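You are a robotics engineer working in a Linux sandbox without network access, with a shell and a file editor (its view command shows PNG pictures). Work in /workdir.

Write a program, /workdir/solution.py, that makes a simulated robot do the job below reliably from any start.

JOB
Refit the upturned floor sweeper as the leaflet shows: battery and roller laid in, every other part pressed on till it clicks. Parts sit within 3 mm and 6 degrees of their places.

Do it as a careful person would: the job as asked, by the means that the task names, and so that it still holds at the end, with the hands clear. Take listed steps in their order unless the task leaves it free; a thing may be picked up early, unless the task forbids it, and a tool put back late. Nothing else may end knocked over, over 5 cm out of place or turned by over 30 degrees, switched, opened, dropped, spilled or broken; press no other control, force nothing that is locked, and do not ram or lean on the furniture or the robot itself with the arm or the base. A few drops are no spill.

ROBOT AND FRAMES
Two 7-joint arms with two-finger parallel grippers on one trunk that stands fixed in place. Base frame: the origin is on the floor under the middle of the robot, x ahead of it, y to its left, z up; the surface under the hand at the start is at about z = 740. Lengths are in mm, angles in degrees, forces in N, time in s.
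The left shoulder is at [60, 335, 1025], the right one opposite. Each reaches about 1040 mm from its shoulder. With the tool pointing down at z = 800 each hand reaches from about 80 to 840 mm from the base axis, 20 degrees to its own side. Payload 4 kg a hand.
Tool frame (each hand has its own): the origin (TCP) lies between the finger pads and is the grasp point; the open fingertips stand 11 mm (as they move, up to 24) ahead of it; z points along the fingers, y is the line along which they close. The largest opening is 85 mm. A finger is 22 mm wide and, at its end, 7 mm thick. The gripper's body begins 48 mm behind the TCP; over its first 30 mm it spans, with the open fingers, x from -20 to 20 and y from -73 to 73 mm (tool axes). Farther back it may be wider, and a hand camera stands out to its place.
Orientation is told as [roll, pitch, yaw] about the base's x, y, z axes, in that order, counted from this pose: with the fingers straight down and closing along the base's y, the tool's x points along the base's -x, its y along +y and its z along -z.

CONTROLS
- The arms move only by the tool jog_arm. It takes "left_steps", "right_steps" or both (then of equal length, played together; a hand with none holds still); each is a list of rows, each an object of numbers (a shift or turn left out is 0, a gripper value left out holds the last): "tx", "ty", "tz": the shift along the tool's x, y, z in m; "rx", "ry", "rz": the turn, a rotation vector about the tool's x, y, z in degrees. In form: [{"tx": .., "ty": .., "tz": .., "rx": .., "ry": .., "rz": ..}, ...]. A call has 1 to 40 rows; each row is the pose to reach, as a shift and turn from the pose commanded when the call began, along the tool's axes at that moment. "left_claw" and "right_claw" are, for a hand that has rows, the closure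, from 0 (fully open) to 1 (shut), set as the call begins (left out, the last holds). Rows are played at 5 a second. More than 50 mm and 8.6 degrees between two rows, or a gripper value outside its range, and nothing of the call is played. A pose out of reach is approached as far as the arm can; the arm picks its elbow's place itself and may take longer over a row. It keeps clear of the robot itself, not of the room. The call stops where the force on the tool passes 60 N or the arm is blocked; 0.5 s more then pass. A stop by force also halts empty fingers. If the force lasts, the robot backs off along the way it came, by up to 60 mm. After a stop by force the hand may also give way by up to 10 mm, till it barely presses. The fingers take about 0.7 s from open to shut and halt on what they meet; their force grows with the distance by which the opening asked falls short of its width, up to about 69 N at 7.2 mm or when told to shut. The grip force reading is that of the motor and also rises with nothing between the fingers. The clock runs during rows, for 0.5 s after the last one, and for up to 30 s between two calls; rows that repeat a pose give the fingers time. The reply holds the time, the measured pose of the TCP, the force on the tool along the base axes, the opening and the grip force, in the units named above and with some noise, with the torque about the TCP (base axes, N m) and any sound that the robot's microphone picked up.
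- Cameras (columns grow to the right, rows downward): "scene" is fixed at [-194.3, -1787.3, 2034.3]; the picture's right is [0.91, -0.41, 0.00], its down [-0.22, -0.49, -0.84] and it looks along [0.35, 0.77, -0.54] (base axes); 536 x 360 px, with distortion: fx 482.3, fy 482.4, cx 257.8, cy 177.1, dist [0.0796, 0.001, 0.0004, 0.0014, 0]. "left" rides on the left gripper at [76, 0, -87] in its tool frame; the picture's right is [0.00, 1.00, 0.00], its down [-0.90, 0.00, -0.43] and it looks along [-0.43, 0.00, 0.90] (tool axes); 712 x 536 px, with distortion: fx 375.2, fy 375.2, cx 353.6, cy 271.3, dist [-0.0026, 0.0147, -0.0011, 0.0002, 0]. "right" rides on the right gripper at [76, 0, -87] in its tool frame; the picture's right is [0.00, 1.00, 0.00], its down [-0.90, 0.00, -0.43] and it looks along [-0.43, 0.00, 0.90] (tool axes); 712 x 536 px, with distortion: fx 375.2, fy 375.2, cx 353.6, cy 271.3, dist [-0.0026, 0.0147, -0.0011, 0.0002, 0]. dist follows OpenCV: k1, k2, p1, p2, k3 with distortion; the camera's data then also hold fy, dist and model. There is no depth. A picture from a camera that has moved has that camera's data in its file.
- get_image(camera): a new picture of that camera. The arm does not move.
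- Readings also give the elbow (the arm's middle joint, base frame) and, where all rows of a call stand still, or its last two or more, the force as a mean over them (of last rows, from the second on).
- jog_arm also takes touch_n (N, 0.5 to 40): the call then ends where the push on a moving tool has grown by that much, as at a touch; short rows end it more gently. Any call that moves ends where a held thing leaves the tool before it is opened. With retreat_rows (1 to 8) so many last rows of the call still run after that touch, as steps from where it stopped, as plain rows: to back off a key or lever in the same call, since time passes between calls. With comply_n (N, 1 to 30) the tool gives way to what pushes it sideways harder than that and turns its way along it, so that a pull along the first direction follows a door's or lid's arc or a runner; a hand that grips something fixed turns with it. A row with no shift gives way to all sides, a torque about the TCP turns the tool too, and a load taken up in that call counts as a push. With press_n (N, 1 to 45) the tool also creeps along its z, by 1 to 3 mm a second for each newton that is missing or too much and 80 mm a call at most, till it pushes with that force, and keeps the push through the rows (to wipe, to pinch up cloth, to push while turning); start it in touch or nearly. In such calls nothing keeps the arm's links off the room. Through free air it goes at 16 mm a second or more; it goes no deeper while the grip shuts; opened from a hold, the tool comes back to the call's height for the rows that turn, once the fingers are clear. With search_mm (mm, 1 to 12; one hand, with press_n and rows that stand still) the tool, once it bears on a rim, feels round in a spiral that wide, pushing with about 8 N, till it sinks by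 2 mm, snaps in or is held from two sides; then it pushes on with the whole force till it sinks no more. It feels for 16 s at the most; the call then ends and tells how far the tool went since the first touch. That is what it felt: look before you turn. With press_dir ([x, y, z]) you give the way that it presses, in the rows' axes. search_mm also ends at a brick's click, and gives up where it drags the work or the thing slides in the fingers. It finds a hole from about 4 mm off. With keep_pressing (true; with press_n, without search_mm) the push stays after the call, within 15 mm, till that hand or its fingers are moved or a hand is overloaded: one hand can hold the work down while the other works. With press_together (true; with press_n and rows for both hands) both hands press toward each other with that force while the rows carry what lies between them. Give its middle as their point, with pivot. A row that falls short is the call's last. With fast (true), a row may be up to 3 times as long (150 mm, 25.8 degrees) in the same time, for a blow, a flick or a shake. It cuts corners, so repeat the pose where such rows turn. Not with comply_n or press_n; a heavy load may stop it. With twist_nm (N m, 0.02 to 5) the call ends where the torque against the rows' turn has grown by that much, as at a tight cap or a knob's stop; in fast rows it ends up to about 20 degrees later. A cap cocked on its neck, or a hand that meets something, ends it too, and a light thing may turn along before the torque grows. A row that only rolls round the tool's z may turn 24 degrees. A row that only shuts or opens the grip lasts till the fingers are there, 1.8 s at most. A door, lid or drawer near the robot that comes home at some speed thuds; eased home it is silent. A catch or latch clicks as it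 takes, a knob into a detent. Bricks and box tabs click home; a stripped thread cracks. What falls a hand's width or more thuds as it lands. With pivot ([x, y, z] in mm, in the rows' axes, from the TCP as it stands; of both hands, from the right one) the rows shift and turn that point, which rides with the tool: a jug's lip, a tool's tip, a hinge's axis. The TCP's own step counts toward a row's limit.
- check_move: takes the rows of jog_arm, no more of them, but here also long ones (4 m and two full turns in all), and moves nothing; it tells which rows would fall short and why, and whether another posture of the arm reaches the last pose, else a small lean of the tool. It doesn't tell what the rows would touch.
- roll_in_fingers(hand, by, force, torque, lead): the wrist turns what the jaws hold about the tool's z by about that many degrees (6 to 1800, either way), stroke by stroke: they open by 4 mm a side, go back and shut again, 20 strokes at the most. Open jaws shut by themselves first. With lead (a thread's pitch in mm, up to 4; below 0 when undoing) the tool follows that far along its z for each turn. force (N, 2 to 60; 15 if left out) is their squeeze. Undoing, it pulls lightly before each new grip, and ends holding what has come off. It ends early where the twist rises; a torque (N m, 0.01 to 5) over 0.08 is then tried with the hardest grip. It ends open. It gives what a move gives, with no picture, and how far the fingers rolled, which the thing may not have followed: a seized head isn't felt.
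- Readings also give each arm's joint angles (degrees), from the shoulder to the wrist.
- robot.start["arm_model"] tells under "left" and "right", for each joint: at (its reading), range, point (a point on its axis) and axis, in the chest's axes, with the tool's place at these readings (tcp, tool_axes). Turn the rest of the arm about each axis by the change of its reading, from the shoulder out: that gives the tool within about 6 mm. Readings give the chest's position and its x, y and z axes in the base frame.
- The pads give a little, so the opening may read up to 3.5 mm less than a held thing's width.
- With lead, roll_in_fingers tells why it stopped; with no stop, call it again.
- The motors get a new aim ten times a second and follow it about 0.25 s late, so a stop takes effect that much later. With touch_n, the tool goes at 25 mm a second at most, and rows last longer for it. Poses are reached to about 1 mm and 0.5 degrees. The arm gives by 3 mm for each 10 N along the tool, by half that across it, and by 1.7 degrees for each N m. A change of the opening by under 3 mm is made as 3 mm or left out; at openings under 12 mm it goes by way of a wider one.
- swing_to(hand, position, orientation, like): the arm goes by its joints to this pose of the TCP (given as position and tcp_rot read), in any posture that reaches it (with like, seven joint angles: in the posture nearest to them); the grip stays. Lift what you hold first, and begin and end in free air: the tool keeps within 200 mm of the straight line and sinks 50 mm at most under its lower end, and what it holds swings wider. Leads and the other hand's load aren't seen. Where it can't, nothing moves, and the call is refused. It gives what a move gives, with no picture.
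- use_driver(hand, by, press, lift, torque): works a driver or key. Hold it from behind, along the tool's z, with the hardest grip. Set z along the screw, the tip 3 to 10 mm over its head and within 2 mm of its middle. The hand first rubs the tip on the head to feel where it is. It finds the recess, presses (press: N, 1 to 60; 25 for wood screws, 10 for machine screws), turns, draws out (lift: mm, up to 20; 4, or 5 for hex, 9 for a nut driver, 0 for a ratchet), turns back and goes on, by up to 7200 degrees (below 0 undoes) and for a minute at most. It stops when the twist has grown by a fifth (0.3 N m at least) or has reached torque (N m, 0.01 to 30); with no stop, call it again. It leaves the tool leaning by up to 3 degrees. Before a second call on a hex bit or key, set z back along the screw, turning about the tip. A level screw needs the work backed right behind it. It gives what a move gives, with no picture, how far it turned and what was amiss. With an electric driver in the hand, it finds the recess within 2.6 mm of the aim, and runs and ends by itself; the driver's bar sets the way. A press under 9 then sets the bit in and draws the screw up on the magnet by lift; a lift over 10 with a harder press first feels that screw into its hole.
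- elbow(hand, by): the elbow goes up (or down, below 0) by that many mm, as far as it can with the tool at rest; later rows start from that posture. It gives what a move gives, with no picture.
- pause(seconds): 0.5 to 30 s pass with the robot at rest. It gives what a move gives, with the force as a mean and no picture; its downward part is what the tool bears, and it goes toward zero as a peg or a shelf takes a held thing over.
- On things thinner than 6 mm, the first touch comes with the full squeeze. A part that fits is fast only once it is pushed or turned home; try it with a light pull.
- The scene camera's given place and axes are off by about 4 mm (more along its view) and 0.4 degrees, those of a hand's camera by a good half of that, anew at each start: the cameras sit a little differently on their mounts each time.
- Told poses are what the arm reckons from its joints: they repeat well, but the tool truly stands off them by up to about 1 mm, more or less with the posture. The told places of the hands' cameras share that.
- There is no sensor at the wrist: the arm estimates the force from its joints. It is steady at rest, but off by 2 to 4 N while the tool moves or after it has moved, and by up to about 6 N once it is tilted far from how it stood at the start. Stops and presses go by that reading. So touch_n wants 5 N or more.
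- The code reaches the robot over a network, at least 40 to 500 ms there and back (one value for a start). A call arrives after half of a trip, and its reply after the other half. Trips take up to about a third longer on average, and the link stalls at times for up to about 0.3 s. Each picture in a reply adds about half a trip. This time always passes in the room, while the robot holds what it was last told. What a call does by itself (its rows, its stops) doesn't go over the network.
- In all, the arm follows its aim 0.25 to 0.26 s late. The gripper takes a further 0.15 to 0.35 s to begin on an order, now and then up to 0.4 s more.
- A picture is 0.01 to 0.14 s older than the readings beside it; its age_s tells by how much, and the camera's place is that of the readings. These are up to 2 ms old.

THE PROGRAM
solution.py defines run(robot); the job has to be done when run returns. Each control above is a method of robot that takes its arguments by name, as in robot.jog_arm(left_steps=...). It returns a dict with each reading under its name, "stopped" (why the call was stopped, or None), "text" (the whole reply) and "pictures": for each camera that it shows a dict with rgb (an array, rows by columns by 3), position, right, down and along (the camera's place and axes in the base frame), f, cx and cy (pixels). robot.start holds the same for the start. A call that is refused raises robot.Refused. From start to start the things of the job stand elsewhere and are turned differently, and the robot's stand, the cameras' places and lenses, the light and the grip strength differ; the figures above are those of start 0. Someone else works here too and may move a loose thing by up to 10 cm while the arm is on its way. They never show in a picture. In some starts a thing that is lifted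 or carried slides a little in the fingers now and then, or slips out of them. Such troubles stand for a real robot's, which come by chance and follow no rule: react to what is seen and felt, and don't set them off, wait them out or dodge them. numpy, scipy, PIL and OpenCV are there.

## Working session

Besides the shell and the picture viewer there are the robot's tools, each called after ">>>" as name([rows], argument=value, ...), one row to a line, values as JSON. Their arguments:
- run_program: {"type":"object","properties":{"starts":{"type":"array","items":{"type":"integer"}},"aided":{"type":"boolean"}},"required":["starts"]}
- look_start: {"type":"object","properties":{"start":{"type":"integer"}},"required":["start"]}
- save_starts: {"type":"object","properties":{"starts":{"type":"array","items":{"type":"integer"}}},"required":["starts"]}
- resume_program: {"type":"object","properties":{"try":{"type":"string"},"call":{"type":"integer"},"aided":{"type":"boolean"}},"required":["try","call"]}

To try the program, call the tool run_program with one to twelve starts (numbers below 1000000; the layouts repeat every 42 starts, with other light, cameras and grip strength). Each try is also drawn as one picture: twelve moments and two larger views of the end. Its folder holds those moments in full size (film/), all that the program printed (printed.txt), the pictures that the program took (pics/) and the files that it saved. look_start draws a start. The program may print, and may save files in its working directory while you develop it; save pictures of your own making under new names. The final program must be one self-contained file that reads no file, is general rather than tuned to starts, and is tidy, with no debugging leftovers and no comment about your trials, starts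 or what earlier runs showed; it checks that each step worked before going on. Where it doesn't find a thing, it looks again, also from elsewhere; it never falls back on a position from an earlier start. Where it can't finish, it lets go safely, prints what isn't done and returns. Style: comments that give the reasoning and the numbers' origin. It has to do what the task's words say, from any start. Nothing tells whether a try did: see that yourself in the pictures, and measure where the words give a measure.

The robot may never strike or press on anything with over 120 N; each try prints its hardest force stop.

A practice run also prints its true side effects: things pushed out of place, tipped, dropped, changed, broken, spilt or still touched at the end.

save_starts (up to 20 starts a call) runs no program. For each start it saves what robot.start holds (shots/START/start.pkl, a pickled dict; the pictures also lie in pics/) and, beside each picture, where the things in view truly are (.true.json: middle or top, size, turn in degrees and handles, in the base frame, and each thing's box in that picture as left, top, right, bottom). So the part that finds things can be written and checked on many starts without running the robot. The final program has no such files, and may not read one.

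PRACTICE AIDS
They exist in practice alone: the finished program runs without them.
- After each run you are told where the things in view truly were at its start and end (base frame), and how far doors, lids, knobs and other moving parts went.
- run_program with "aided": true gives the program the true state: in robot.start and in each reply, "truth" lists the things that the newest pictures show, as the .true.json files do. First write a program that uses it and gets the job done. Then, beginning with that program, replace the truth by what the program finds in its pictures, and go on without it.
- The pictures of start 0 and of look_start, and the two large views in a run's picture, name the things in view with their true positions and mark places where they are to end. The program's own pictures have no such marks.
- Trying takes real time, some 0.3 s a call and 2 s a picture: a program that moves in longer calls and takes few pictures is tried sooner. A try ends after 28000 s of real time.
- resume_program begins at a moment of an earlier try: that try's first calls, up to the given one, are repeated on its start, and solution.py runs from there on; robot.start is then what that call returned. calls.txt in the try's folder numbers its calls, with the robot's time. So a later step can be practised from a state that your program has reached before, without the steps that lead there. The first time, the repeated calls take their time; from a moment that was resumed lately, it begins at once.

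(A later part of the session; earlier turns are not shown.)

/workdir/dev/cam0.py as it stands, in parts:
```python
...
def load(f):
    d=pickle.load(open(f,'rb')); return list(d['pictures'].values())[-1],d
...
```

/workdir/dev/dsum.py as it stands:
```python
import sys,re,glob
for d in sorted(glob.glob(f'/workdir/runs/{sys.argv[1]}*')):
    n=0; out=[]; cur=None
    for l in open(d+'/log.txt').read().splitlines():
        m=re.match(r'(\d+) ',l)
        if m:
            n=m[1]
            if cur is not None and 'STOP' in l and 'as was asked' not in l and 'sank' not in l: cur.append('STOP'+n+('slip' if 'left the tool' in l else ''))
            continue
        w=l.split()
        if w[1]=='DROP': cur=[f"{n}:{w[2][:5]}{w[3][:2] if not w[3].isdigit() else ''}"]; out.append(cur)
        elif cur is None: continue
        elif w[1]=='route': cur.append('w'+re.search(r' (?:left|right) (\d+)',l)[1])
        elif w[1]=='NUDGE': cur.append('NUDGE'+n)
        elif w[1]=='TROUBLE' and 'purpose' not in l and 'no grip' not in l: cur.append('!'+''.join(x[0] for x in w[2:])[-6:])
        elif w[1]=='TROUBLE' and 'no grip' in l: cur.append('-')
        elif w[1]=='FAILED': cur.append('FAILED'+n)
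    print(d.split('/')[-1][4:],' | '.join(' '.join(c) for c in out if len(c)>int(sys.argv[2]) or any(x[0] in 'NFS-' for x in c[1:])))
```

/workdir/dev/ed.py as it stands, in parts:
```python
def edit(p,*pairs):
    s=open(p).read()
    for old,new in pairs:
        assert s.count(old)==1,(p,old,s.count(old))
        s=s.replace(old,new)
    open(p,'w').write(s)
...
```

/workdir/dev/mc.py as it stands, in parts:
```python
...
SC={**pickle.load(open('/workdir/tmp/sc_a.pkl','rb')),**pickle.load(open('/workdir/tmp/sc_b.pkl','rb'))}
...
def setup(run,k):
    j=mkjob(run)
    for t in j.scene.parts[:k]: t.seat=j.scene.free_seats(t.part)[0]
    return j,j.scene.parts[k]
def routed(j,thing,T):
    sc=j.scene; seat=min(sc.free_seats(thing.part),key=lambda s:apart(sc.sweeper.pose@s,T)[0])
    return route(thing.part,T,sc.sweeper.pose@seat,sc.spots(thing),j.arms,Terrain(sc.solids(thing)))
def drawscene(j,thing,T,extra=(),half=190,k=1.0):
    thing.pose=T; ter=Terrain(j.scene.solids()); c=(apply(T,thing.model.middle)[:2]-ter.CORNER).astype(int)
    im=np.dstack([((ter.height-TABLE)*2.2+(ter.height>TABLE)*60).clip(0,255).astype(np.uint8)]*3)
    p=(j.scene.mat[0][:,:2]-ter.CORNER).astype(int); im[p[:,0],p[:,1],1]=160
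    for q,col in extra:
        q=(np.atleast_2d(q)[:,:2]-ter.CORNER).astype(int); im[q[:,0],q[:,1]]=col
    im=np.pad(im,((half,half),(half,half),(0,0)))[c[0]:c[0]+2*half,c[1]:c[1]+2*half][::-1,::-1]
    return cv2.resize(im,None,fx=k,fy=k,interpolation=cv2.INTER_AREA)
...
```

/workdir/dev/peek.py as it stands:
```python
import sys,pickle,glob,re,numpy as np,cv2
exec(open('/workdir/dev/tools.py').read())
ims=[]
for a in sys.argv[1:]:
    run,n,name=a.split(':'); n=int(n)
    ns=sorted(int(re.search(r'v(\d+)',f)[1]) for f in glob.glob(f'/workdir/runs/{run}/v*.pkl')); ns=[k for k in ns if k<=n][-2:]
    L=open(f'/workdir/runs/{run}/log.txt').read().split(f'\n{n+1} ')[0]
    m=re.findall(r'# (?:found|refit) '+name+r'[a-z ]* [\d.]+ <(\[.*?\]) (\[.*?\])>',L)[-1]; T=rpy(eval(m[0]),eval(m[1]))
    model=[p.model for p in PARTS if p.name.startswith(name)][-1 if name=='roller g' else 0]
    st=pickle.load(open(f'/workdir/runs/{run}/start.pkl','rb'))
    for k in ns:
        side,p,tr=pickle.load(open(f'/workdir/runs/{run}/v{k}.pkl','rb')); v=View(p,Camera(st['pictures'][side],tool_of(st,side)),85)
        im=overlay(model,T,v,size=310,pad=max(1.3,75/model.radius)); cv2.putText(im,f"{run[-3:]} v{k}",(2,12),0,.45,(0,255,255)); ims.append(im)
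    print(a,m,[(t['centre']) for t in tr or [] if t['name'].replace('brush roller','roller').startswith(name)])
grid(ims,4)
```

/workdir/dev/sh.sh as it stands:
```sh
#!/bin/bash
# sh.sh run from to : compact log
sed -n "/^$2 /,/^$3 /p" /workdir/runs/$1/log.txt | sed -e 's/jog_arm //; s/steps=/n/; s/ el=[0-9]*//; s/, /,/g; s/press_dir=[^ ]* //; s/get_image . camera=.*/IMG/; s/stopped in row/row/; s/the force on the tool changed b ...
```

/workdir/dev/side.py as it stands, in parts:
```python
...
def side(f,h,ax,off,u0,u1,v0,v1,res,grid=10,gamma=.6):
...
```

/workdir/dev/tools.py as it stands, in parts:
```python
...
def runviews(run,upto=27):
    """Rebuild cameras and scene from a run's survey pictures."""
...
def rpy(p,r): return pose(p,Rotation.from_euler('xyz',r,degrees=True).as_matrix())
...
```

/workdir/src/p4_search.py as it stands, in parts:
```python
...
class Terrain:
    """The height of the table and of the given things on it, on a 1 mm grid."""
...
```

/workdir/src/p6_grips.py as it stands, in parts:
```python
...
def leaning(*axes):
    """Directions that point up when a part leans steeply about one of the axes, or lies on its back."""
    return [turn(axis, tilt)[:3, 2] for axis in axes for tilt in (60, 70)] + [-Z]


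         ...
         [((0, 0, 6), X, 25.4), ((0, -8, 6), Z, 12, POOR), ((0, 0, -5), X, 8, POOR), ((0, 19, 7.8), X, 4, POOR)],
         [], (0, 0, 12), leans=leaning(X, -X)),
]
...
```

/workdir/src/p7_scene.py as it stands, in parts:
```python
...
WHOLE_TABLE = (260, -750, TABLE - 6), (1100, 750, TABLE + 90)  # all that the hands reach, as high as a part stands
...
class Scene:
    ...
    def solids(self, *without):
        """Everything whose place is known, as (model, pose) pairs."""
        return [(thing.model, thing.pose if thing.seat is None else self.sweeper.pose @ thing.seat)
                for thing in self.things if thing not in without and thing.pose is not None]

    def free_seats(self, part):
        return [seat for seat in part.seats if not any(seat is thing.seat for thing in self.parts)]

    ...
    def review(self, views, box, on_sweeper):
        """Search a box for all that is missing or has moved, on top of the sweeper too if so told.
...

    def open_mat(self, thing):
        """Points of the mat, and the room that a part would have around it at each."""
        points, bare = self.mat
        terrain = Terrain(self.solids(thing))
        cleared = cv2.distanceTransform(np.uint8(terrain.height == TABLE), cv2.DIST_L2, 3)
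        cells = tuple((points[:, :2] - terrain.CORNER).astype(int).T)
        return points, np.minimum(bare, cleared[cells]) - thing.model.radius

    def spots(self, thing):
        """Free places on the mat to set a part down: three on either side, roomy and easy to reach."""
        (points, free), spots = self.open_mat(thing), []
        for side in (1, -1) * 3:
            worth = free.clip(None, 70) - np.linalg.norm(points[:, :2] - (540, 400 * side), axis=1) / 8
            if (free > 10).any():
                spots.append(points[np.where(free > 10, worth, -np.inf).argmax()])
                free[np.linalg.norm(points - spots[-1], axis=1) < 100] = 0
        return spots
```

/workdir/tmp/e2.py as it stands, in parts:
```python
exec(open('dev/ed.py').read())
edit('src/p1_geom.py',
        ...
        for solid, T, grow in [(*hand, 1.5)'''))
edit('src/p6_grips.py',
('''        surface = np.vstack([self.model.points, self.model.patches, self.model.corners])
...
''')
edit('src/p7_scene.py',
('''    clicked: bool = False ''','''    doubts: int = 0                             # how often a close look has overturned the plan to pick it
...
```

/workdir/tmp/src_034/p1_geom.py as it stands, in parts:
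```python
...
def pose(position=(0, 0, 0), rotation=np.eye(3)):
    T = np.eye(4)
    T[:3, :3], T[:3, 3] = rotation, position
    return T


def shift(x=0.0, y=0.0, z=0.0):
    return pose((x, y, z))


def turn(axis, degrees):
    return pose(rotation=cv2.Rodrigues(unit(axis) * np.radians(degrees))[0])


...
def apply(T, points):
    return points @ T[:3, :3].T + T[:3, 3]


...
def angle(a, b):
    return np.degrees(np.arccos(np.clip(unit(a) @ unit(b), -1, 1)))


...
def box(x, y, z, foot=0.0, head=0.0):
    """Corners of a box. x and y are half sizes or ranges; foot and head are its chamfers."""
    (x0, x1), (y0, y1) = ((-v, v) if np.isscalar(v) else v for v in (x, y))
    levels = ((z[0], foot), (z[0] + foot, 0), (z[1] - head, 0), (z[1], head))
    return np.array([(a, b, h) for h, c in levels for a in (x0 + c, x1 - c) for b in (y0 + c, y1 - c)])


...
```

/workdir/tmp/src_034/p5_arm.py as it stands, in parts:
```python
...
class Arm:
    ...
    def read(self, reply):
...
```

>>> run_program(starts=[214,215,216,217,218,219,220,221], aided=true)

```text
start 214: the program ran to its end; ended at 1209 s after 477 calls; force stops 0; side effects: none; picture: runs/038_start214/film.png
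truly, at the start (base frame, mm): floor sweeper middle [513.0, 3.0, 775.0], turned -92.0 degrees; battery pack middle [628.0, 274.0, 776.0], turned -96.0 degrees; brush roller middle [615.0, 546.0, 757.0], turned 141.0 degrees; battery cover middle [623.0, -243.0, 761.0], turned -92.0 degrees; roller guard middle [478.0, -341.0, 759.0], turned -2.0 degrees; drive unit middle [389.0, 299.0, 779.0], turned 149.0 degrees; side brush middle [537.0, 284.0, 759.0], turned -96.0 degrees; drive unit middle [415.0, -238.0, 779.0], turned 127.0 degrees; side brush middle [531.0, -241.0, 759.0], turned -92.0 degrees; ball castor middle [636.0, 371.0, 763.0], turned -96.0 degrees; guard board middle [520.0, -280.0, 749.0], turned -92.0 degrees; roller board middle [530.0, 320.0, 749.0], turned -96.0 degrees
truly, at the end (base frame, mm): floor sweeper middle [513.0, 3.0, 775.0], turned -92.0 degrees; brush roller middle [499.0, 4.0, 802.0], turned -92.0 degrees; battery cover middle [573.0, 1.0, 814.0], turned -92.0 degrees; roller guard middle [499.0, 4.0, 812.0], turned 88.0 degrees; drive unit middle [517.0, 116.0, 806.0], turned 88.0 degrees; side brush middle [599.0, 100.0, 812.0], turned 28.0 degrees; drive unit middle [509.0, -110.0, 806.0], turned -92.0 degrees; side brush middle [609.0, -90.0, 812.0], turned -92.0 degrees; ball castor middle [634.0, -1.0, 815.0], turned -76.0 degrees; roller board middle [530.0, 320.0, 749.0], turned -96.0 degrees; guard board middle [520.0, -280.0, 749.0], turned -92.0 degrees
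truly, parts that move: pizza box right front ear turns from 90 (shut) to 0 (open) degrees: -0 at the start, -0 to -0 on the way, -0 at the end

start 215: the program ran to its end; ended at 1245 s after 487 calls; force stops 0; side effects: none; picture: runs/038_start215/film.png
truly, at the start (base frame, mm): floor sweeper middle [614.0, 9.0, 775.0], turned -90.0 degrees; battery pack middle [677.0, 267.0, 776.0], turned -88.0 degrees; brush roller middle [551.0, 453.0, 757.0], turned 179.0 degrees; battery cover middle [697.0, -227.0, 761.0], turned -90.0 degrees; roller guard middle [555.0, -329.0, 759.0], turned 0.0 degrees; drive unit middle [473.0, 283.0, 779.0], turned 93.0 degrees; side brush middle [585.0, 263.0, 759.0], turned -88.0 degrees; drive unit middle [466.0, -231.0, 779.0], turned 115.0 degrees; side brush middle [605.0, -227.0, 759.0], turned -90.0 degrees; ball castor middle [671.0, 364.0, 763.0], turned -88.0 degrees; guard board middle [595.0, -267.0, 749.0], turned -90.0 degrees; roller board middle [573.0, 298.0, 749.0], turned -88.0 degrees
truly, at the end (base frame, mm): floor sweeper middle [615.0, 9.0, 775.0], turned -90.0 degrees; brush roller middle [602.0, 9.0, 802.0], turned -90.0 degrees; battery cover middle [675.0, 9.0, 814.0], turned -90.0 degrees; roller guard middle [601.0, 9.0, 812.0], turned 90.0 degrees; drive unit middle [615.0, 122.0, 806.0], turned -90.0 degrees; side brush middle [714.0, 99.0, 812.0], turned -90.0 degrees; drive unit middle [616.0, -104.0, 806.0], turned 90.0 degrees; side brush middle [714.0, -81.0, 812.0], turned -89.0 degrees; ball castor middle [736.0, 9.0, 815.0], turned -120.0 degrees; roller board middle [573.0, 298.0, 749.0], turned -88.0 degrees; guard board middle [595.0, -267.0, 749.0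], turned -90.0 degrees

start 216: the program ran to its end; ended at 2388 s after 882 calls; force stops 0; side effects: sweeper drive1 on the floor; picture: runs/038_start216/film.png
truly, at the start (base frame, mm): floor sweeper middle [499.0, 25.0, 775.0], turned 177.0 degrees; battery pack middle [633.0, 275.0, 776.0], turned -90.0 degrees; brush roller middle [419.0, 380.0, 775.0], turned 76.0 degrees; battery cover middle [643.0, -223.0, 761.0], turned -92.0 degrees; roller guard middle [498.0, -321.0, 759.0], turned -2.0 degrees; drive unit middle [405.0, 237.0, 779.0], turned 173.0 degrees; side brush middle [541.0, 275.0, 759.0], turned -90.0 degrees; drive unit middle [417.0, -246.0, 779.0], turned 163.0 degrees; side brush middle [552.0, -220.0, 759.0], turned -92.0 degrees; ball castor middle [630.0, 372.0, 763.0], turned -90.0 degrees; roller board middle [530.0, 310.0, 749.0], turned -90.0 degrees; guard board middle [540.0, -260.0, 749.0], turned -92.0 degrees
truly, at the end (base frame, mm): floor sweeper middle [500.0, 25.0, 775.0], turned 177.0 degrees; brush roller middle [501.0, 40.0, 802.0], turned 177.0 degrees; battery cover middle [497.0, -34.0, 814.0], turned -3.0 degrees; roller guard middle [501.0, 39.0, 812.0], turned -3.0 degrees; side brush middle [584.0, -78.0, 812.0], turned 176.0 degrees; drive unit middle [613.0, 19.0, 806.0], turned -3.0 degrees; side brush middle [415.0, -52.0, 812.0], turned -63.0 degrees; ball castor middle [493.0, -95.0, 815.0], turned -95.0 degrees; roller board middle [530.0, 310.0, 749.0], turned -90.0 degrees; guard board middle [540.0, -260.0, 749.0], turned -92.0 degrees
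FAILED the drive unit would not go into its place at call 630

start 217: the program ran to its end; ended at 1851 s after 676 calls; force stops 1, the hardest at 62 N; side effects: none; picture: runs/038_start217/film.png
truly, at the start (base frame, mm): floor sweeper middle [610.0, -34.0, 775.0], turned -91.0 degrees; battery pack middle [731.0, 218.0, 776.0], turned -100.0 degrees; brush roller middle [617.0, 362.0, 775.0], turned 174.0 degrees; battery cover middle [724.0, -271.0, 761.0], turned -86.0 degrees; roller guard middle [540.0, -426.0, 759.0], turned 137.0 degrees; drive unit middle [519.0, 263.0, 779.0], turned 102.0 degrees; side brush middle [640.0, 234.0, 759.0], turned -100.0 degrees; drive unit middle [490.0, -290.0, 779.0], turned -176.0 degrees; side brush middle [633.0, -278.0, 759.0], turned -86.0 degrees; ball castor middle [736.0, 359.0, 762.0], turned 38.0 degrees; guard board middle [625.0, -319.0, 749.0], turned -86.0 degrees; roller board middle [635.0, 270.0, 749.0], turned -100.0 degrees
truly, at the end (base frame, mm): floor sweeper middle [618.0, -31.0, 775.0], turned -92.0 degrees; brush roller middle [604.0, -31.0, 802.0], turned -92.0 degrees; battery cover middle [678.0, -33.0, 814.0], turned -92.0 degrees; roller guard middle [604.0, -30.0, 812.0], turned -92.0 degrees; drive unit middle [622.0, 82.0, 806.0], turned 88.0 degrees; side brush middle [703.0, 47.0, 812.0], turned 148.0 degrees; drive unit middle [614.0, -144.0, 806.0], turned -92.0 degrees; ball castor middle [739.0, -35.0, 815.0], turned -14.0 degrees; guard board middle [625.0, -319.0, 749.0], turned -86.0 degrees
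FAILED the side brush would not go into its place at call 675

start 218: the program ran to its end; ended at 1300 s after 499 calls; force stops 0; side effects: none; picture: runs/038_start218/film.png
truly, at the start (base frame, mm): floor sweeper middle [607.0, 109.0, 775.0], turned -94.0 degrees; battery pack middle [671.0, 358.0, 776.0], turned -94.0 degrees; brush roller middle [557.0, 455.0, 775.0], turned 172.0 degrees; battery cover middle [673.0, -143.0, 761.0], turned -93.0 degrees; roller guard middle [526.0, -237.0, 759.0], turned -3.0 degrees; drive unit middle [429.0, 344.0, 779.0], turned 123.0 degrees; side brush middle [579.0, 365.0, 759.0], turned -94.0 degrees; drive unit middle [662.0, -257.0, 779.0], turned -62.0 degrees; side brush middle [582.0, -138.0, 759.0], turned -93.0 degrees; ball castor middle [675.0, 455.0, 763.0], turned -94.0 degrees; roller board middle [571.0, 400.0, 749.0], turned -94.0 degrees; guard board middle [569.0, -178.0, 749.0], turned -93.0 degrees
truly, at the end (base frame, mm): floor sweeper middle [611.0, 108.0, 775.0], turned -94.0 degrees; brush roller middle [598.0, 109.0, 802.0], turned -94.0 degrees; battery cover middle [671.0, 104.0, 814.0], turned -94.0 degrees; roller guard middle [598.0, 109.0, 812.0], turned 86.0 degrees; drive unit middle [620.0, 221.0, 806.0], turned 86.0 degrees; side brush middle [717.0, 191.0, 812.0], turned -94.0 degrees; drive unit middle [603.0, -4.0, 806.0], turned -94.0 degrees; side brush middle [703.0, 11.0, 812.0], turned -94.0 degrees; ball castor middle [732.0, 99.0, 815.0], turned 146.0 degrees; roller board middle [571.0, 400.0, 749.0], turned -94.0 degrees

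start 219: the program ran to its end; ended at 1390 s after 543 calls; force stops 0; side effects: none; picture: runs/038_start219/film.png
truly, at the start (base frame, mm): floor sweeper middle [641.0, 8.0, 775.0], turned -87.0 degrees; battery pack middle [730.0, 255.0, 776.0], turned -100.0 degrees; brush roller middle [575.0, 416.0, 775.0], turned -177.0 degrees; battery cover middle [751.0, -230.0, 761.0], turned -88.0 degrees; roller guard middle [613.0, -337.0, 759.0], turned 2.0 degrees; drive unit middle [514.0, 341.0, 779.0], turned 87.0 degrees; side brush middle [639.0, 271.0, 759.0], turned -100.0 degrees; drive unit middle [744.0, -331.0, 779.0], turned -135.0 degrees; side brush middle [660.0, -233.0, 759.0], turned -88.0 degrees; ball castor middle [744.0, 352.0, 763.0], turned -100.0 degrees; guard board middle [651.0, -274.0, 749.0], turned -88.0 degrees; roller board middle [635.0, 307.0, 749.0], turned -100.0 degrees
truly, at the end (base frame, mm): floor sweeper middle [651.0, 9.0, 775.0], turned -88.0 degrees; brush roller middle [636.0, 9.0, 802.0], turned -88.0 degrees; battery cover middle [711.0, 11.0, 814.0], turned -88.0 degrees; roller guard middle [637.0, 9.0, 812.0], turned 92.0 degrees; drive unit middle [647.0, 122.0, 806.0], turned -88.0 degrees; side brush middle [746.0, 103.0, 812.0], turned -89.0 degrees; drive unit middle [655.0, -104.0, 806.0], turned 92.0 degrees; side brush middle [753.0, -77.0, 812.0], turned -88.0 degrees; ball castor middle [772.0, 14.0, 815.0], turned 12.0 degrees

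start 220: the program ran to its end; ended at 1375 s after 494 calls; force stops 0; side effects: none; picture: runs/038_start220/film.png
truly, at the start (base frame, mm): floor sweeper middle [535.0, 56.0, 775.0], turned -89.0 degrees; battery pack middle [615.0, 342.0, 776.0], turned -87.0 degrees; brush roller middle [488.0, 460.0, 775.0], turned 40.0 degrees; battery cover middle [633.0, -187.0, 761.0], turned -92.0 degrees; roller guard middle [399.0, -329.0, 755.0], turned 94.0 degrees; drive unit middle [392.0, 300.0, 779.0], turned 144.0 degrees; side brush middle [523.0, 337.0, 759.0], turned -87.0 degrees; drive unit middle [426.0, -181.0, 788.0], turned -2.0 degrees; side brush middle [542.0, -184.0, 759.0], turned -92.0 degrees; ball castor middle [606.0, 439.0, 763.0], turned -87.0 degrees; guard board middle [530.0, -224.0, 749.0], turned -92.0 degrees; roller board middle [510.0, 372.0, 749.0], turned -87.0 degrees
truly, at the end (base frame, mm): floor sweeper middle [535.0, 56.0, 775.0], turned -89.0 degrees; brush roller middle [521.0, 55.0, 802.0], turned -89.0 degrees; battery cover middle [595.0, 57.0, 814.0], turned -89.0 degrees; roller guard middle [521.0, 56.0, 812.0], turned 91.0 degrees; drive unit middle [533.0, 169.0, 806.0], turned 91.0 degrees; side brush middle [632.0, 148.0, 812.0], turned -89.0 degrees; drive unit middle [538.0, -57.0, 806.0], turned -89.0 degrees; ball castor middle [656.0, 59.0, 815.0], turned -11.0 degrees; roller board middle [510.0, 371.0, 749.0], turned -87.0 degrees; guard board middle [530.0, -224.0, 749.0], turned -92.0 degrees

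start 221: the program ran to its end; ended at 1371 s after 554 calls; force stops 0; side effects: none; picture: runs/038_start221/film.png
truly, at the start (base frame, mm): floor sweeper middle [604.0, -53.0, 775.0], turned -90.0 degrees; battery pack middle [676.0, 241.0, 776.0], turned -88.0 degrees; brush roller middle [524.0, 331.0, 775.0], turned 2.0 degrees; battery cover middle [682.0, -280.0, 761.0], turned -90.0 degrees; roller guard middle [534.0, -431.0, 756.0], turned -17.0 degrees; drive unit middle [469.0, 223.0, 779.0], turned -64.0 degrees; side brush middle [584.0, 237.0, 759.0], turned -88.0 degrees; drive unit middle [702.0, -394.0, 779.0], turned -48.0 degrees; side brush middle [591.0, -280.0, 759.0], turned -90.0 degrees; ball castor middle [669.0, 337.0, 763.0], turned -88.0 degrees; roller board middle [572.0, 271.0, 749.0], turned -88.0 degrees; guard board middle [580.0, -320.0, 749.0], turned -90.0 degrees
truly, at the end (base frame, mm): floor sweeper middle [607.0, -54.0, 775.0], turned -91.0 degrees; brush roller middle [593.0, -53.0, 802.0], turned -91.0 degrees; battery cover middle [667.0, -55.0, 814.0], turned -91.0 degrees; roller guard middle [593.0, -54.0, 812.0], turned 89.0 degrees; drive unit middle [609.0, 59.0, 806.0], turned 89.0 degrees; side brush middle [707.0, 35.0, 812.0], turned -90.0 degrees; drive unit middle [606.0, -167.0, 806.0], turned 89.0 degrees; side brush middle [705.0, -146.0, 812.0], turned -91.0 degrees; ball castor middle [728.0, -56.0, 815.0], turned 60.0 degrees; guard board middle [580.0, -320.0, 749.0], turned -90.0 degrees; roller board middle [572.0, 271.0, 749.0], turned -88.0 degrees
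truly, parts that move: pizza box right front ear turns from 90 (shut) to 0 (open) degrees: -0 at the start, -0 to -0 on the way, -0 at the end
```

```bash
cd /workdir && python dev/dsum.py 038 7 | cut -c1-600; grep -c DROP runs/038_*/log.txt | sed 's/.*start//; s/.log.txt//' | tr '\n' ' '; grep -H "Not " runs/038_*/printed.txt; grep "# state" runs/038_start220/log.txt | grep -c True
```

```text
start214 
start215 211:driveun w20 !uinwiw NUDGE227 - w20
start216 72:batteco w38 !otbcap NUDGE97 - w72 | 297:driveun !dnmtdu !dnmtdu !dnmtdu !dnmtdu !dnmtdu !dnmtdu !dnmtdu !dnmtdu !dnmtdu !dnmtdu !dnmtdu !dnmtdu !dnmtdu !dnmtdu !dnmtdu !dnmtdu !dnmtdu !dnmtdu !dnmtdu !dnmtdu !dnmtdu !dnmtdu !dnmtdu !dnmtdu FAILED630 w61 | 641:driveun w61 STOP654slip !usootf w61 w20 w34
start217 336:ballca w34 w34 STOP383 w25 | 455:sidebr w25 w25 !binwiw w25 w25 !binwiw w25 w25 !binwiw w25 w4 !sblotp w4 !sblotp w25 w4 !binwiw w25 w25 w4 !binwiw w25 w25 w4 !sblotp w25 w4 STOP633 !pintmo w25 w4 !binwiw w25 w4 !binwiw FAILED675
start218 
start219 376:ballca w34 w34 STOP424 w25 | 454:sidebr w25 w25 STOP481slip !bsootf w25 w25
start220 133:rolle w33 w33 !trlotp w33 !trlotp w33 w33 !trlotp w33 w57
start221 196:driveun w20 w61 STOP237slip !usootf w61 STOP253slip !usootf w61 STOP269slip !usootf NUDGE279 - NUDGE292 - NUDGE304 - w61 w20 w34
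214:15 215:13 216:13 217:14 218:15 219:15 220:12 221:11 7
```

```bash
cd /workdir && dev/sh.sh 038_start216 294 326 190 | grep -vE "IMG|^# sweeper" | head -48; python dev/peek.py 038_start216:307:drive 2>&1 | cut -c1-300
```

```text
294 r n8 touch_n=10 p=[396.2,237.3,793.3] r=[0.1,-30.1,-4.6] F=[-2.5,0.1,0.3] w=81.2 j=[62,60,-23,69,59,62,69]
295 r n1 claw=1.00 p=[396.1,237.5,793.7] r=[0.2,-30.1,-4.6] F=[-2.6,0.0,0.2] w=60.8 j=[62,60,-23,69,59,62,69]
296 r n6 p=[382.5,148.1,869.4] r=[9.3,-30.3,-30.8] F=[-2.6,-0.5,-2.5] w=60.8 j=[60,46,-21,84,54,64,47]
297 r n3 claw=0.00 p=[379.5,83.9,872.3] r=[16.7,-28.9,-49.7] F=[-2.4,0.2,0.1] w=85.2 j=[60,41,-17,94,53,61,28] {'heard': 'thud'}
# DROP drive unit 7 44 <[370.8,78.2,849.8] [0.1,-77.7,-126.7]>
# TROUBLE dropped on purpose
298 r n24 p=[379.2,-479.4,1080.0] r=[0.0,0.3,-90.3] F=[-1.3,0.0,0.1] w=85.2 j=[-14,6,13,94,-2,80,117]
299 l n18 p=[341.3,51.6,969.9] r=[-0.1,-0.2,40.0] F=[0.8,0.3,-0.1] w=85.2 j=[40,16,-6,102,2,62,93]
301 l n20 p=[408.6,64.7,970.1] r=[0.2,0.1,159.7] F=[0.1,-1.3,-0.3] w=85.2 j=[50,22,19,95,-8,64,-9]
303 l n20 p=[363.4,117.8,970.0] r=[0.1,0.0,-79.9] F=[2.2,-1.0,-0.4] w=85.2 j=[72,16,47,108,-13,62,-120]
# found drive unit 0.55 <[614.0,20.5,773.8] [-2.0,1.9,177.1]> 0.54 <[387.5,32.3,776.2] [-0.1,1.9,176.6]>
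# found drive unit 0.55 <[612.7,21.6,774.8] [-2.6,1.7,177.3]> 0.54 <[387.6,32.3,776.2] [-0.2,1.9,176.6]>
# state drive unit [1.0,-0.2,3.0,0.6] False
305 l n13 p=[612.4,19.7,890.8] r=[-0.1,-0.3,-120.0] F=[1.7,-0.7,-0.7] w=85.2 j=[41,54,30,54,-24,77,-76]
307 l n6 claw=1.00 p=[611.9,18.6,870.3] r=[0.0,0.1,-120.0] F=[1.3,-0.6,0.8] w=0.0 j=[41,54,29,56,-24,74,-76]
308 l n6 touch_n=8 p=[612.4,18.8,851.7] r=[0.0,0.1,-120.0] F=[1.2,-0.8,-0.4] w=0.0 j=[41,56,29,58,-25,72,-76]
# TROUBLE the fingertips did not meet the drive unit
309 l n1 claw=0.89 p=[612.3,18.7,853.1] r=[0.0,0.1,-120.0] F=[1.2,-1.0,-0.4] w=10.0 j=[41,56,29,58,-25,72,-76]
310 l n3 p=[611.8,19.2,888.0] r=[0.0,0.1,-120.0] F=[1.1,-0.3,-0.7] w=10.0 j=[41,53,29,55,-24,76,-77]
311 l n5 claw=0.00 p=[611.9,19.0,907.3] r=[0.0,0.1,-120.0] F=[1.0,-0.4,0.1] w=85.2 j=[41,53,30,53,-23,79,-77]
312 l n23 p=[587.9,0.2,958.3] r=[0.0,0.0,76.9] F=[0.9,-0.7,-0.8] w=85.2 j=[30,48,-5,50,4,83,69]
313 l n7 p=[582.3,-5.0,970.6] r=[-0.3,0.0,40.2] F=[0.2,0.0,-0.2] w=85.2 j=[28,47,-11,49,8,84,103]
315 l n20 p=[650.0,8.1,969.5] r=[0.4,0.1,159.7] F=[0.3,-0.9,0.0] w=85.2 j=[30,58,9,25,-8,96,-6]
317 l n25 p=[605.9,60.8,969.5] r=[0.2,0.0,-80.0] F=[1.6,-0.5,-0.4] w=85.2 j=[41,48,38,54,-27,85,-112]
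# found drive unit 0.56 <[611.3,19.1,776.1] [-0.7,-2.6,176.5]> 0.55 <[389.1,31.2,774.6] [1.8,2.4,177.9]>
# found drive unit 0.56 <[388.8,31.0,774.3] [1.9,2.1,177.9]> 0.55 <[611.4,19.1,776.1] [0.8,2.3,-3.5]>
# state drive unit [0.9,-0.6,2.9,1.3] False
319 l n13 p=[386.6,31.7,890.4] r=[0.2,0.1,-150.0] F=[1.1,-0.6,-0.6] w=85.2 j=[56,28,20,102,-12,52,-61]
321 l n6 claw=1.00 p=[387.4,32.0,870.0] r=[-0.3,-0.2,-149.9] F=[1.5,-0.4,0.0] w=0.0 j=[56,31,20,102,-13,50,-60]
322 l n6 touch_n=8 p=[386.9,31.4,852.3] r=[-0.3,-0.2,-149.9] F=[1.0,-1.4,0.6] w=0.0 j=[55,32,19,104,-14,47,-59]
# TROUBLE the fingertips did not meet the drive unit
323 l n1 claw=0.89 p=[386.9,31.4,852.4] r=[-0.3,-0.2,-149.9] F=[1.3,-1.4,0.6] w=10.0 j=[55,32,19,104,-14,47,-59]
324 l n3 p=[387.7,31.6,887.6] r=[-0.3,-0.2,-149.9] F=[1.0,-1.1,-1.4] w=10.0 j=[56,29,20,101,-12,52,-61]
325 l n5 claw=0.00 p=[387.5,31.8,906.9] r=[-0.1,-0.2,-149.9] F=[1.2,-1.6,-0.2] w=85.2 j=[57,27,22,100,-12,55,-61]
326 l n23 p=[359.4,6.1,967.9] r=[-0.5,0.0,47.1] F=[1.7,-0.9,-1.0] w=85.2 j=[35,23,-17,94,8,64,79]
038_start216:307:drive ('[612.7, 21.6, 774.8]', '[-2.6, 1.7, 177.3]') [[62.0, 406.0, 30.0], [418.0, -246.0, 779.0]]
```

View /workdir/tmp/a.png

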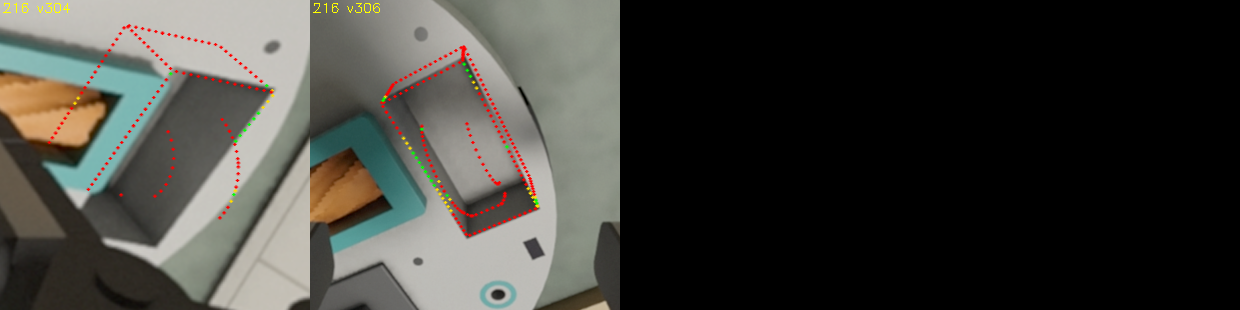

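```bash
cd /workdir && dev/sh.sh 038_start217 455 675 150 | grep -E "^# (DROP|route|TROUBLE|found side|refit|down|held)|passed" | sed -E 's/ side brush//; s/(found [0-9.]+ <[^>]*>).*/\1/; s/^# //; s/\.[0-9]([],])/\1/g; s/TROUBLE.*(not where|otherwise|slipped|purpose|through).*/!\1/' | cut -c1-110 | paste -sd'|' | sed 's/|route/\nroute/g' | cut -c1-330
```

```text
DROP 4 24 <[730,-286,791] [-168,12,165]>|!purpose|found 0.77 <[721,-274,770] [-180,0,43]>
route right 25.40 <[715,-275,788] [0,30,-166]> <[882,-462,757] [-120,59,-90]>|refit 0.81 <[721,-274,769] [180,0,43]> [0,0]|down [0,0,-15]
route right 25.40 <[878,-466,785] [-3,29,-155]> <[882,-462,752] [-59,59,-36]>|refit 0.20 <[884,-461,768] [-117,60,-82]> [2,5]|!not where|found 0.74 <[902,-451,753] [-179,-0,120]>
route right 25.40 <[893,-446,767] [0,44,150]> <[883,-460,766] [-104,-13,-163]>|refit 0.81 <[902,-451,752] [-179,-0,120]> [0,0]|down [0,-0,-23]
route right 25.40 <[875,-483,793] [-51,-24,115]> <[883,-461,750] [-29,-6,-118]>|refit 0.03 <[880,-450,786] [-104,-12,-165]> [10,2]|!not where|found 0.73 <[916,-490,753] [-179,-0,-54]>
route right 25.40 <[904,-499,763] [0,60,-143]> <[882,-461,755] [-89,-62,-118]>|refit 0.78 <[916,-490,752] [-179,-0,-54]> [1,0]|down [-1,-0,-14]
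route right 25.40 <[880,-458,782] [3,30,154]> <[882,-462,750] [59,2,121]>|refit 0.31 <[888,-467,765] [84,4,58]> [8,6]|!not where|found 0.67 <[888,-467,750] [-24,-34,-167]>
route right 25.40 <[881,-464,772] [-0,33,155]> <[883,-461,750] [-14,-22,-177]>|refit 0.72 <[888,-467,748] [-25,-36,-166]> [1,2]|down [-0,0,-2]
route right 4.00 <[865,-451,789] [-0,18,149]> <[698,-126,810] [0,0,-91]>|refit 0.55 <[889,-465,748] [-17,-25,-174]> [6,3]|!otherwise
route right 4.00 <[873,-457,787] [-1,30,150]> <[698,-126,810] [0,0,-91]>|refit 0.71 <[889,-465,746] [-24,-35,-170]> [1,12]|!otherwise
route right 25.40 <[882,-462,768] [-0,32,151]> <[883,-461,750] [-6,-10,150]>|refit 0.73 <[889,-465,746] [-25,-36,-170]> [0,1]|down [0,0,-1]
route right 4.00 <[868,-435,781] [0,32,120]> <[698,-126,810] [0,0,-91]>|refit 0.39 <[887,-468,748] [-4,-9,155]> [7,5]|!not where|found 0.68 <[888,-468,749] [-23,-36,158]>
route right 25.40 <[882,-457,768] [1,48,122]> <[883,-461,750] [-13,-23,152]>|refit 0.69 <[888,-468,748] [-25,-36,159]> [1,1]|down [-0,-0,-3]
route right 25.40 <[877,-450,769] [1,48,121]> <[883,-461,750] [-5,-10,150]>|refit 0.47 <[885,-465,749] [-18,-23,154]> [4,5]|down [-0,-0,-2]
route right 4.00 <[868,-434,782] [0,33,120]> <[698,-126,810] [0,0,-91]>|refit 0.42 <[887,-466,749] [-7,-8,146]> [6,5]|!not where|found 0.68 <[886,-467,749] [-23,-35,157]>
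route right 25.40 <[880,-457,768] [1,48,121]> <[883,-461,750] [-13,-23,152]>|refit 0.70 <[886,-467,748] [-25,-36,158]> [1,1]|down [-0,0,-3]
route right 25.40 <[877,-450,768] [0,48,120]> <[883,-461,750] [-13,-23,-177]>|refit 0.46 <[886,-465,748] [-17,-23,152]> [4,3]|down [-0,0,-3]
route right 4.00 <[866,-451,787] [0,33,150]> <[698,-126,810] [0,0,-91]>|refit 0.64 <[887,-463,747] [-23,-33,-171]> [4,13]|!otherwise
route right 25.40 <[880,-459,769] [-0,34,151]> <[883,-462,750] [-13,-21,-117]>|refit 0.73 <[887,-463,746] [-25,-36,-170]> [0,2]|down [0,0,-2]
route right 4.00 <[864,-473,786] [-0,34,-150]> <[698,-126,810] [0,0,-91]>|refit 0.49 <[886,-460,747] [-15,-22,-118]> [4,3]|held 0.24 0.73 [1,0,1,-0,-13,-2]|held 0.76 0.76 [0,-0,0,-0,-2,-0]|held 0.77 0.77 [0,-0,-0,-0,-0,-0]|held 0.78 0.78 [0,0,-0,-0,-0,-0]|!through|down [0,0,-4]|found 0.65 <[890,-459,749] [42,-0,116]>
route right 25.40 <[884,-462,771] [-0,32,-154]> <[883,-461,750] [12,-0,30]>|refit 0.72 <[891,-459,747] [43,-0,116]> [1,1]|down [0,-0,-1]
route right 4.00 <[867,-434,781] [-0,33,120]> <[698,-127,810] [0,0,-91]>|refit 0.36 <[885,-469,747] [17,0,36]> [8,8]|!not where|found 0.67 <[886,-471,749] [-23,-35,164]>
route right 25.40 <[882,-465,772] [0,32,127]> <[883,-461,750] [-6,-10,150]>|refit 0.73 <[886,-471,748] [-25,-36,165]> [1,1]|down [-0,0,-3]
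route right 4.00 <[869,-436,781] [-0,48,119]> <[698,-127,810] [0,0,-91]>
```

```bash
cd /workdir && dev/sh.sh 038_start217 622 635 170 | grep -vE "IMG|^# sweeper|^# held"; cat > tmp/c217.py <<'E'
import sys; A=sys.argv[1:]; sys.argv=sys.argv[:1]
exec(open('/workdir/dev/mc.py').read())
import os
run='038_start217'; f=f'/workdir/tmp/sc_{run}.pkl'
if not os.path.exists(f):
    V,sc,truth,sv=runviews(run); sc.review(sv,WHOLE_TABLE,False); pickle.dump(([t.pose for t in sc.things],sc.mat),open(f,'wb'))
SC[run]=pickle.load(open(f,'rb')); j,thing=setup(run,8)
j.scene.parts[7].seat=thing.part.seats[1] if j.scene.sweeper.pose[1,0]>0 else thing.part.seats[0]
print(j.scene.free_seats(thing.part)[0][:3,3], np.round(j.scene.spots(thing))[:,:2].tolist())
j.scene.parts[7].seat=min(thing.part.seats,key=lambda s:-(j.scene.sweeper.pose@s)[1,3])
for p,r in ([721,-274,769],[180,0,43]),([902,-451,752],[-179,0,120]),([886,-467,749],[-23,-35,157]),([890,-459,749],[42,0,116]):
    T=rpy(p,r); s=''
    for n in range(4):
        thing.pose=T; leg=routed(j,thing,T)
        if not leg: s+=' NONE'; break
        T=leg[3]; s+=f" | {leg[0].side[0]} w{leg[2]} -> {T[:3,3].round()} tilt{angle(T[:3,2],Z):.0f} up{T[2,:3].round(1)}"
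        if T[2,3]>800: break
    print(s)
cv2.imwrite('tmp/a.png',drawscene(j,thing,shift(650,-200,750),half=420,k=.7))
E
OMP_NUM_THREADS=1 python tmp/c217.py; python - <<'E'
exec(open('dev/ed.py').read())
edit('src/p6_grips.py',("""         [], (0, 0, 12), leans=leaning(X, -X)),""","""         [turn(X, -43)[:3, 2]], (0, 0, 12), leans=leaning(X, -X)),  # it tips onto its stem and two arms"""))
E
OMP_NUM_THREADS=1 python tmp/c217.py
```

```text
622 r n7 touch_n=10 p=[869.1,-470.8,786.0] r=[-1.9,32.7,-153.3] F=[-0.2,0.2,0.4] w=24.1 j=[-32,86,-76,34,58,58,32] {'stops so far': 1}
623 r n1 claw=1.00 p=[869.1,-470.6,786.1] r=[-1.9,32.7,-153.3] F=[-0.3,0.2,0.4] w=4.0 j=[-32,86,-76,34,58,58,32] {'stops so far': 1}
624 r n27 p=[681.8,-95.4,854.6] r=[0.1,60.5,118.7] F=[0.3,1.2,-0.9] w=4.0 j=[35,76,-29,44,82,100,-125] {'stops so far': 1}
# error [-0.7,1.1,-7.0,-9.7,-8.0,-1.3]
626 r n5 p=[680.0,-90.6,844.9] r=[-6.7,71.7,111.5] F=[-0.4,-2.8,6.5] w=4.0 j=[40,83,-23,37,86,104,-127] {'stops so far': 1}
# error [-1.1,0.3,-4.7,-2.5,-2.3,0.3]
628 r n3 p=[679.9,-89.9,847.3] r=[-12.2,72.9,106.8] F=[-1.7,-6.0,20.4] w=4.0 j=[40,82,-22,38,87,104,-129] {'stops so far': 1}
# error [-1.2,-1.5,-9.3,-2.4,-0.3,-0.5]
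630 r n4 p=[680.2,-89.5,847.7] r=[-9.9,73.4,109.0] F=[-4.1,-8.1,35.9] w=4.0 j=[41,83,-22,38,87,104,-128] {'stops so far': 1}
# error [-1.6,-2.0,-9.9,-1.7,-0.9,-0.7]
632 r n4 p=[682.3,-87.8,847.4] r=[-14.2,72.8,103.1] F=[2.0,-5.7,47.4] w=4.0 j=[41,85,-21,33,87,105,-127] {'stops so far': 1}
633 r n3 p=[684.3,-87.9,847.2] r=[-12.6,72.6,104.6] F=[2.8,-1.5,4.3] w=4.0 j=[41,84,-20,32,86,104,-126] STOP row 3 (right hand): the force on the tool passed its limit at
# TROUBLE the right arm did not get through: row 3 (right hand): the force on the tool passed its limit at 62 N (the readings are from after the stop); the commanded pose
634 r n38 p=[858.7,-476.1,793.4] r=[-5.5,48.7,-158.0] F=[0.2,-0.1,-0.3] w=4.0 j=[-46,91,-84,55,63,40,28] {'stops so far': '2,the hardest at 62 N'}
635 r n8 touch_n=8 p=[859.0,-476.6,779.4] r=[-5.5,49.0,-157.9] F=[-2.6,-0.2,6.0] w=4.0 j=[-46,92,-83,54,63,39,29] {'stops so far': '2,the hardest at 62 N'}
[-90.  88.   0.] [[881.0, 432.0], [884.0, -462.0], [533.0, 474.0], [905.0, -342.0], [638.0, 471.0], [707.0, -516.0]]
 | r w25.4 -> [ 884. -462.  752.] tilt180 up[ 0.  0. -1.] | r w25.4 -> [ 883. -463.  754.] tilt90 up[0. 1. 0.] | r w25.4 -> [ 883. -463.  751.] tilt60 up[0.  0.9 0.5] | r w25.4 -> [ 884. -461.  750.] tilt30 up[0.  0.5 0.9]
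 | r w25.4 -> [ 883. -463.  767.] tilt119 up[ 0.  -0.9 -0.5] | r w25.4 -> [ 883. -463.  767.] tilt119 up[ 0.  -0.9 -0.5] | r w25.4 -> [ 883. -463.  767.] tilt119 up[ 0.  -0.9 -0.5] | r w25.4 -> [ 883. -463.  767.] tilt119 up[ 0.  -0.9 -0.5]
 | r w25.4 -> [ 883. -463.  749.] tilt41 up[ 0.6 -0.3  0.8] | r w25.4 -> [ 883. -462.  750.] tilt26 up[ 0.4 -0.2  0.9] | r w4.0 -> [ 696. -126.  810.] tilt0 up[0. 0. 1.]
 | r w25.4 -> [ 884. -462.  750.] tilt12 up[0.  0.2 1. ] | r w4.0 -> [ 696. -126.  810.] tilt0 up[0. 0. 1.]
[-90.  88.   0.] [[881.0, 432.0], [884.0, -462.0], [533.0, 474.0], [905.0, -342.0], [638.0, 471.0], [707.0, -516.0]]
 | r w25.4 -> [ 884. -462.  752.] tilt180 up[ 0.  0. -1.] | r w25.4 -> [ 883. -463.  754.] tilt90 up[0. 1. 0.] | r w25.4 -> [ 883. -463.  751.] tilt60 up[0.  0.9 0.5] | r w25.4 -> [ 706. -515.  749.] tilt43 up[0.  0.7 0.7]
 | r w25.4 -> [ 883. -463.  767.] tilt119 up[ 0.  -0.9 -0.5] | r w12.0 -> [ 706. -516.  749.] tilt43 up[0.  0.7 0.7] | r w25.4 -> [ 696. -126.  810.] tilt0 up[0. 0. 1.]
 | r w25.4 -> [ 706. -515.  749.] tilt43 up[0.  0.7 0.7] | r w25.4 -> [ 696. -126.  810.] tilt0 up[0. 0. 1.]
 | r w25.4 -> [ 706. -515.  749.] tilt43 up[0.  0.7 0.7] | r w25.4 -> [ 696. -126.  810.] tilt0 up[0. 0. 1.]
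```

View /workdir/tmp/a.png

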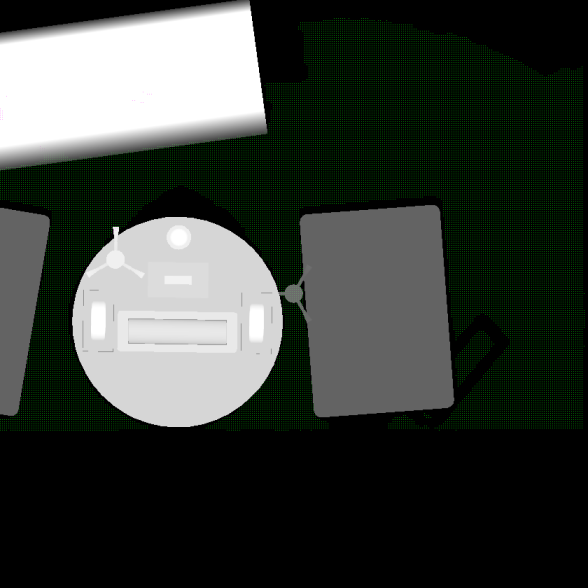

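```bash
cd /workdir && grep -n "open_mat\|spots" src/*.py && python - <<'E'
exec(open('dev/ed.py').read())
s=open('src/p7_scene.py').read()
i=s.index("    def open_mat(self, thing):")
s=s[:i]+'''    def spots(self, thing):
        """Roomy places to set a part down, best first: on either side, three on the mat and one on the board.

        A place is given as x, y and its height over the table.
        """
        terrain, (points, bare) = Terrain(self.solids(thing)), self.mat
        tops = [apply(board.pose, box(60, 100, (18, 18))[:4].mean(0)) for board in ()]
        return spots
'''
E
sed -n '/def open_mat/,$p' src/p7_scene.py
```

```text
src/p4_search.py:170:    spots = evidence.low[:2] + np.transpose(np.unravel_index(cells, chance.shape)) * evidence.STEP[:2]
src/p4_search.py:172:    states[:, :2] = spots - np.einsum("nij,nj->ni", template.poses(states)[0], patches)[:, :2]
src/p4_search.py:173:    ground = np.where(RANDOM.random(count) < 0.5, terrain.under(states, 12), terrain.under(spots))
src/p6_grips.py:175:def placings(model, ups, spots):
src/p6_grips.py:178:             for spot in spots for up in ups for yaw in range(0, 360, 30)]
src/p6_grips.py:182:def route(part, start, seat, spots, arms, terrain, failed=()):
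src/p6_grips.py:204:        lying = placings(part.model, part.leans if part.leans and start[2, 2] < -0.5 else part.rests, spots)
src/p6_grips.py:212:    if spots and not np.isfinite((first.min(1) + arrivals).min()):
src/p6_grips.py:216:        goals = placings(part.model, ups, spots[:2])
src/p7_scene.py:182:    def open_mat(self, thing):
src/p7_scene.py:190:    def spots(self, thing):
src/p7_scene.py:192:        (points, free), spots = self.open_mat(thing), []
src/p7_scene.py:196:                spots.append(points[np.where(free > 10, worth, -np.inf).argmax()])
src/p7_scene.py:197:                free[np.linalg.norm(points - spots[-1], axis=1) < 100] = 0
src/p7_scene.py:198:        return spots
src/p8_job.py:221:        leg = route(part, thing.pose, scene.sweeper.pose @ seat, scene.spots(thing), self.arms, terrain, thing.failed)
src/p8_job.py:463:                self.set_down(arm, placings(thing.model, [thing.pose[2, :3]], self.scene.spots(thing)) + [thing.origin])
    def open_mat(self, thing):
        """Points of the mat, and the room that a part would have around it at each."""
        points, bare = self.mat
        terrain = Terrain(self.solids(thing))
        cleared = cv2.distanceTransform(np.uint8(terrain.height == TABLE), cv2.DIST_L2, 3)
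        cells = tuple((points[:, :2] - terrain.CORNER).astype(int).T)
        return points, np.minimum(bare, cleared[cells]) - thing.model.radius

    def spots(self, thing):
        """Free places on the mat to set a part down: three on either side, roomy and easy to reach."""
        (points, free), spots = self.open_mat(thing), []
        for side in (1, -1) * 3:
            worth = free.clip(None, 70) - np.linalg.norm(points[:, :2] - (540, 400 * side), axis=1) / 8
            if (free > 10).any():
                spots.append(points[np.where(free > 10, worth, -np.inf).argmax()])
                free[np.linalg.norm(points - spots[-1], axis=1) < 100] = 0
        return spots
```

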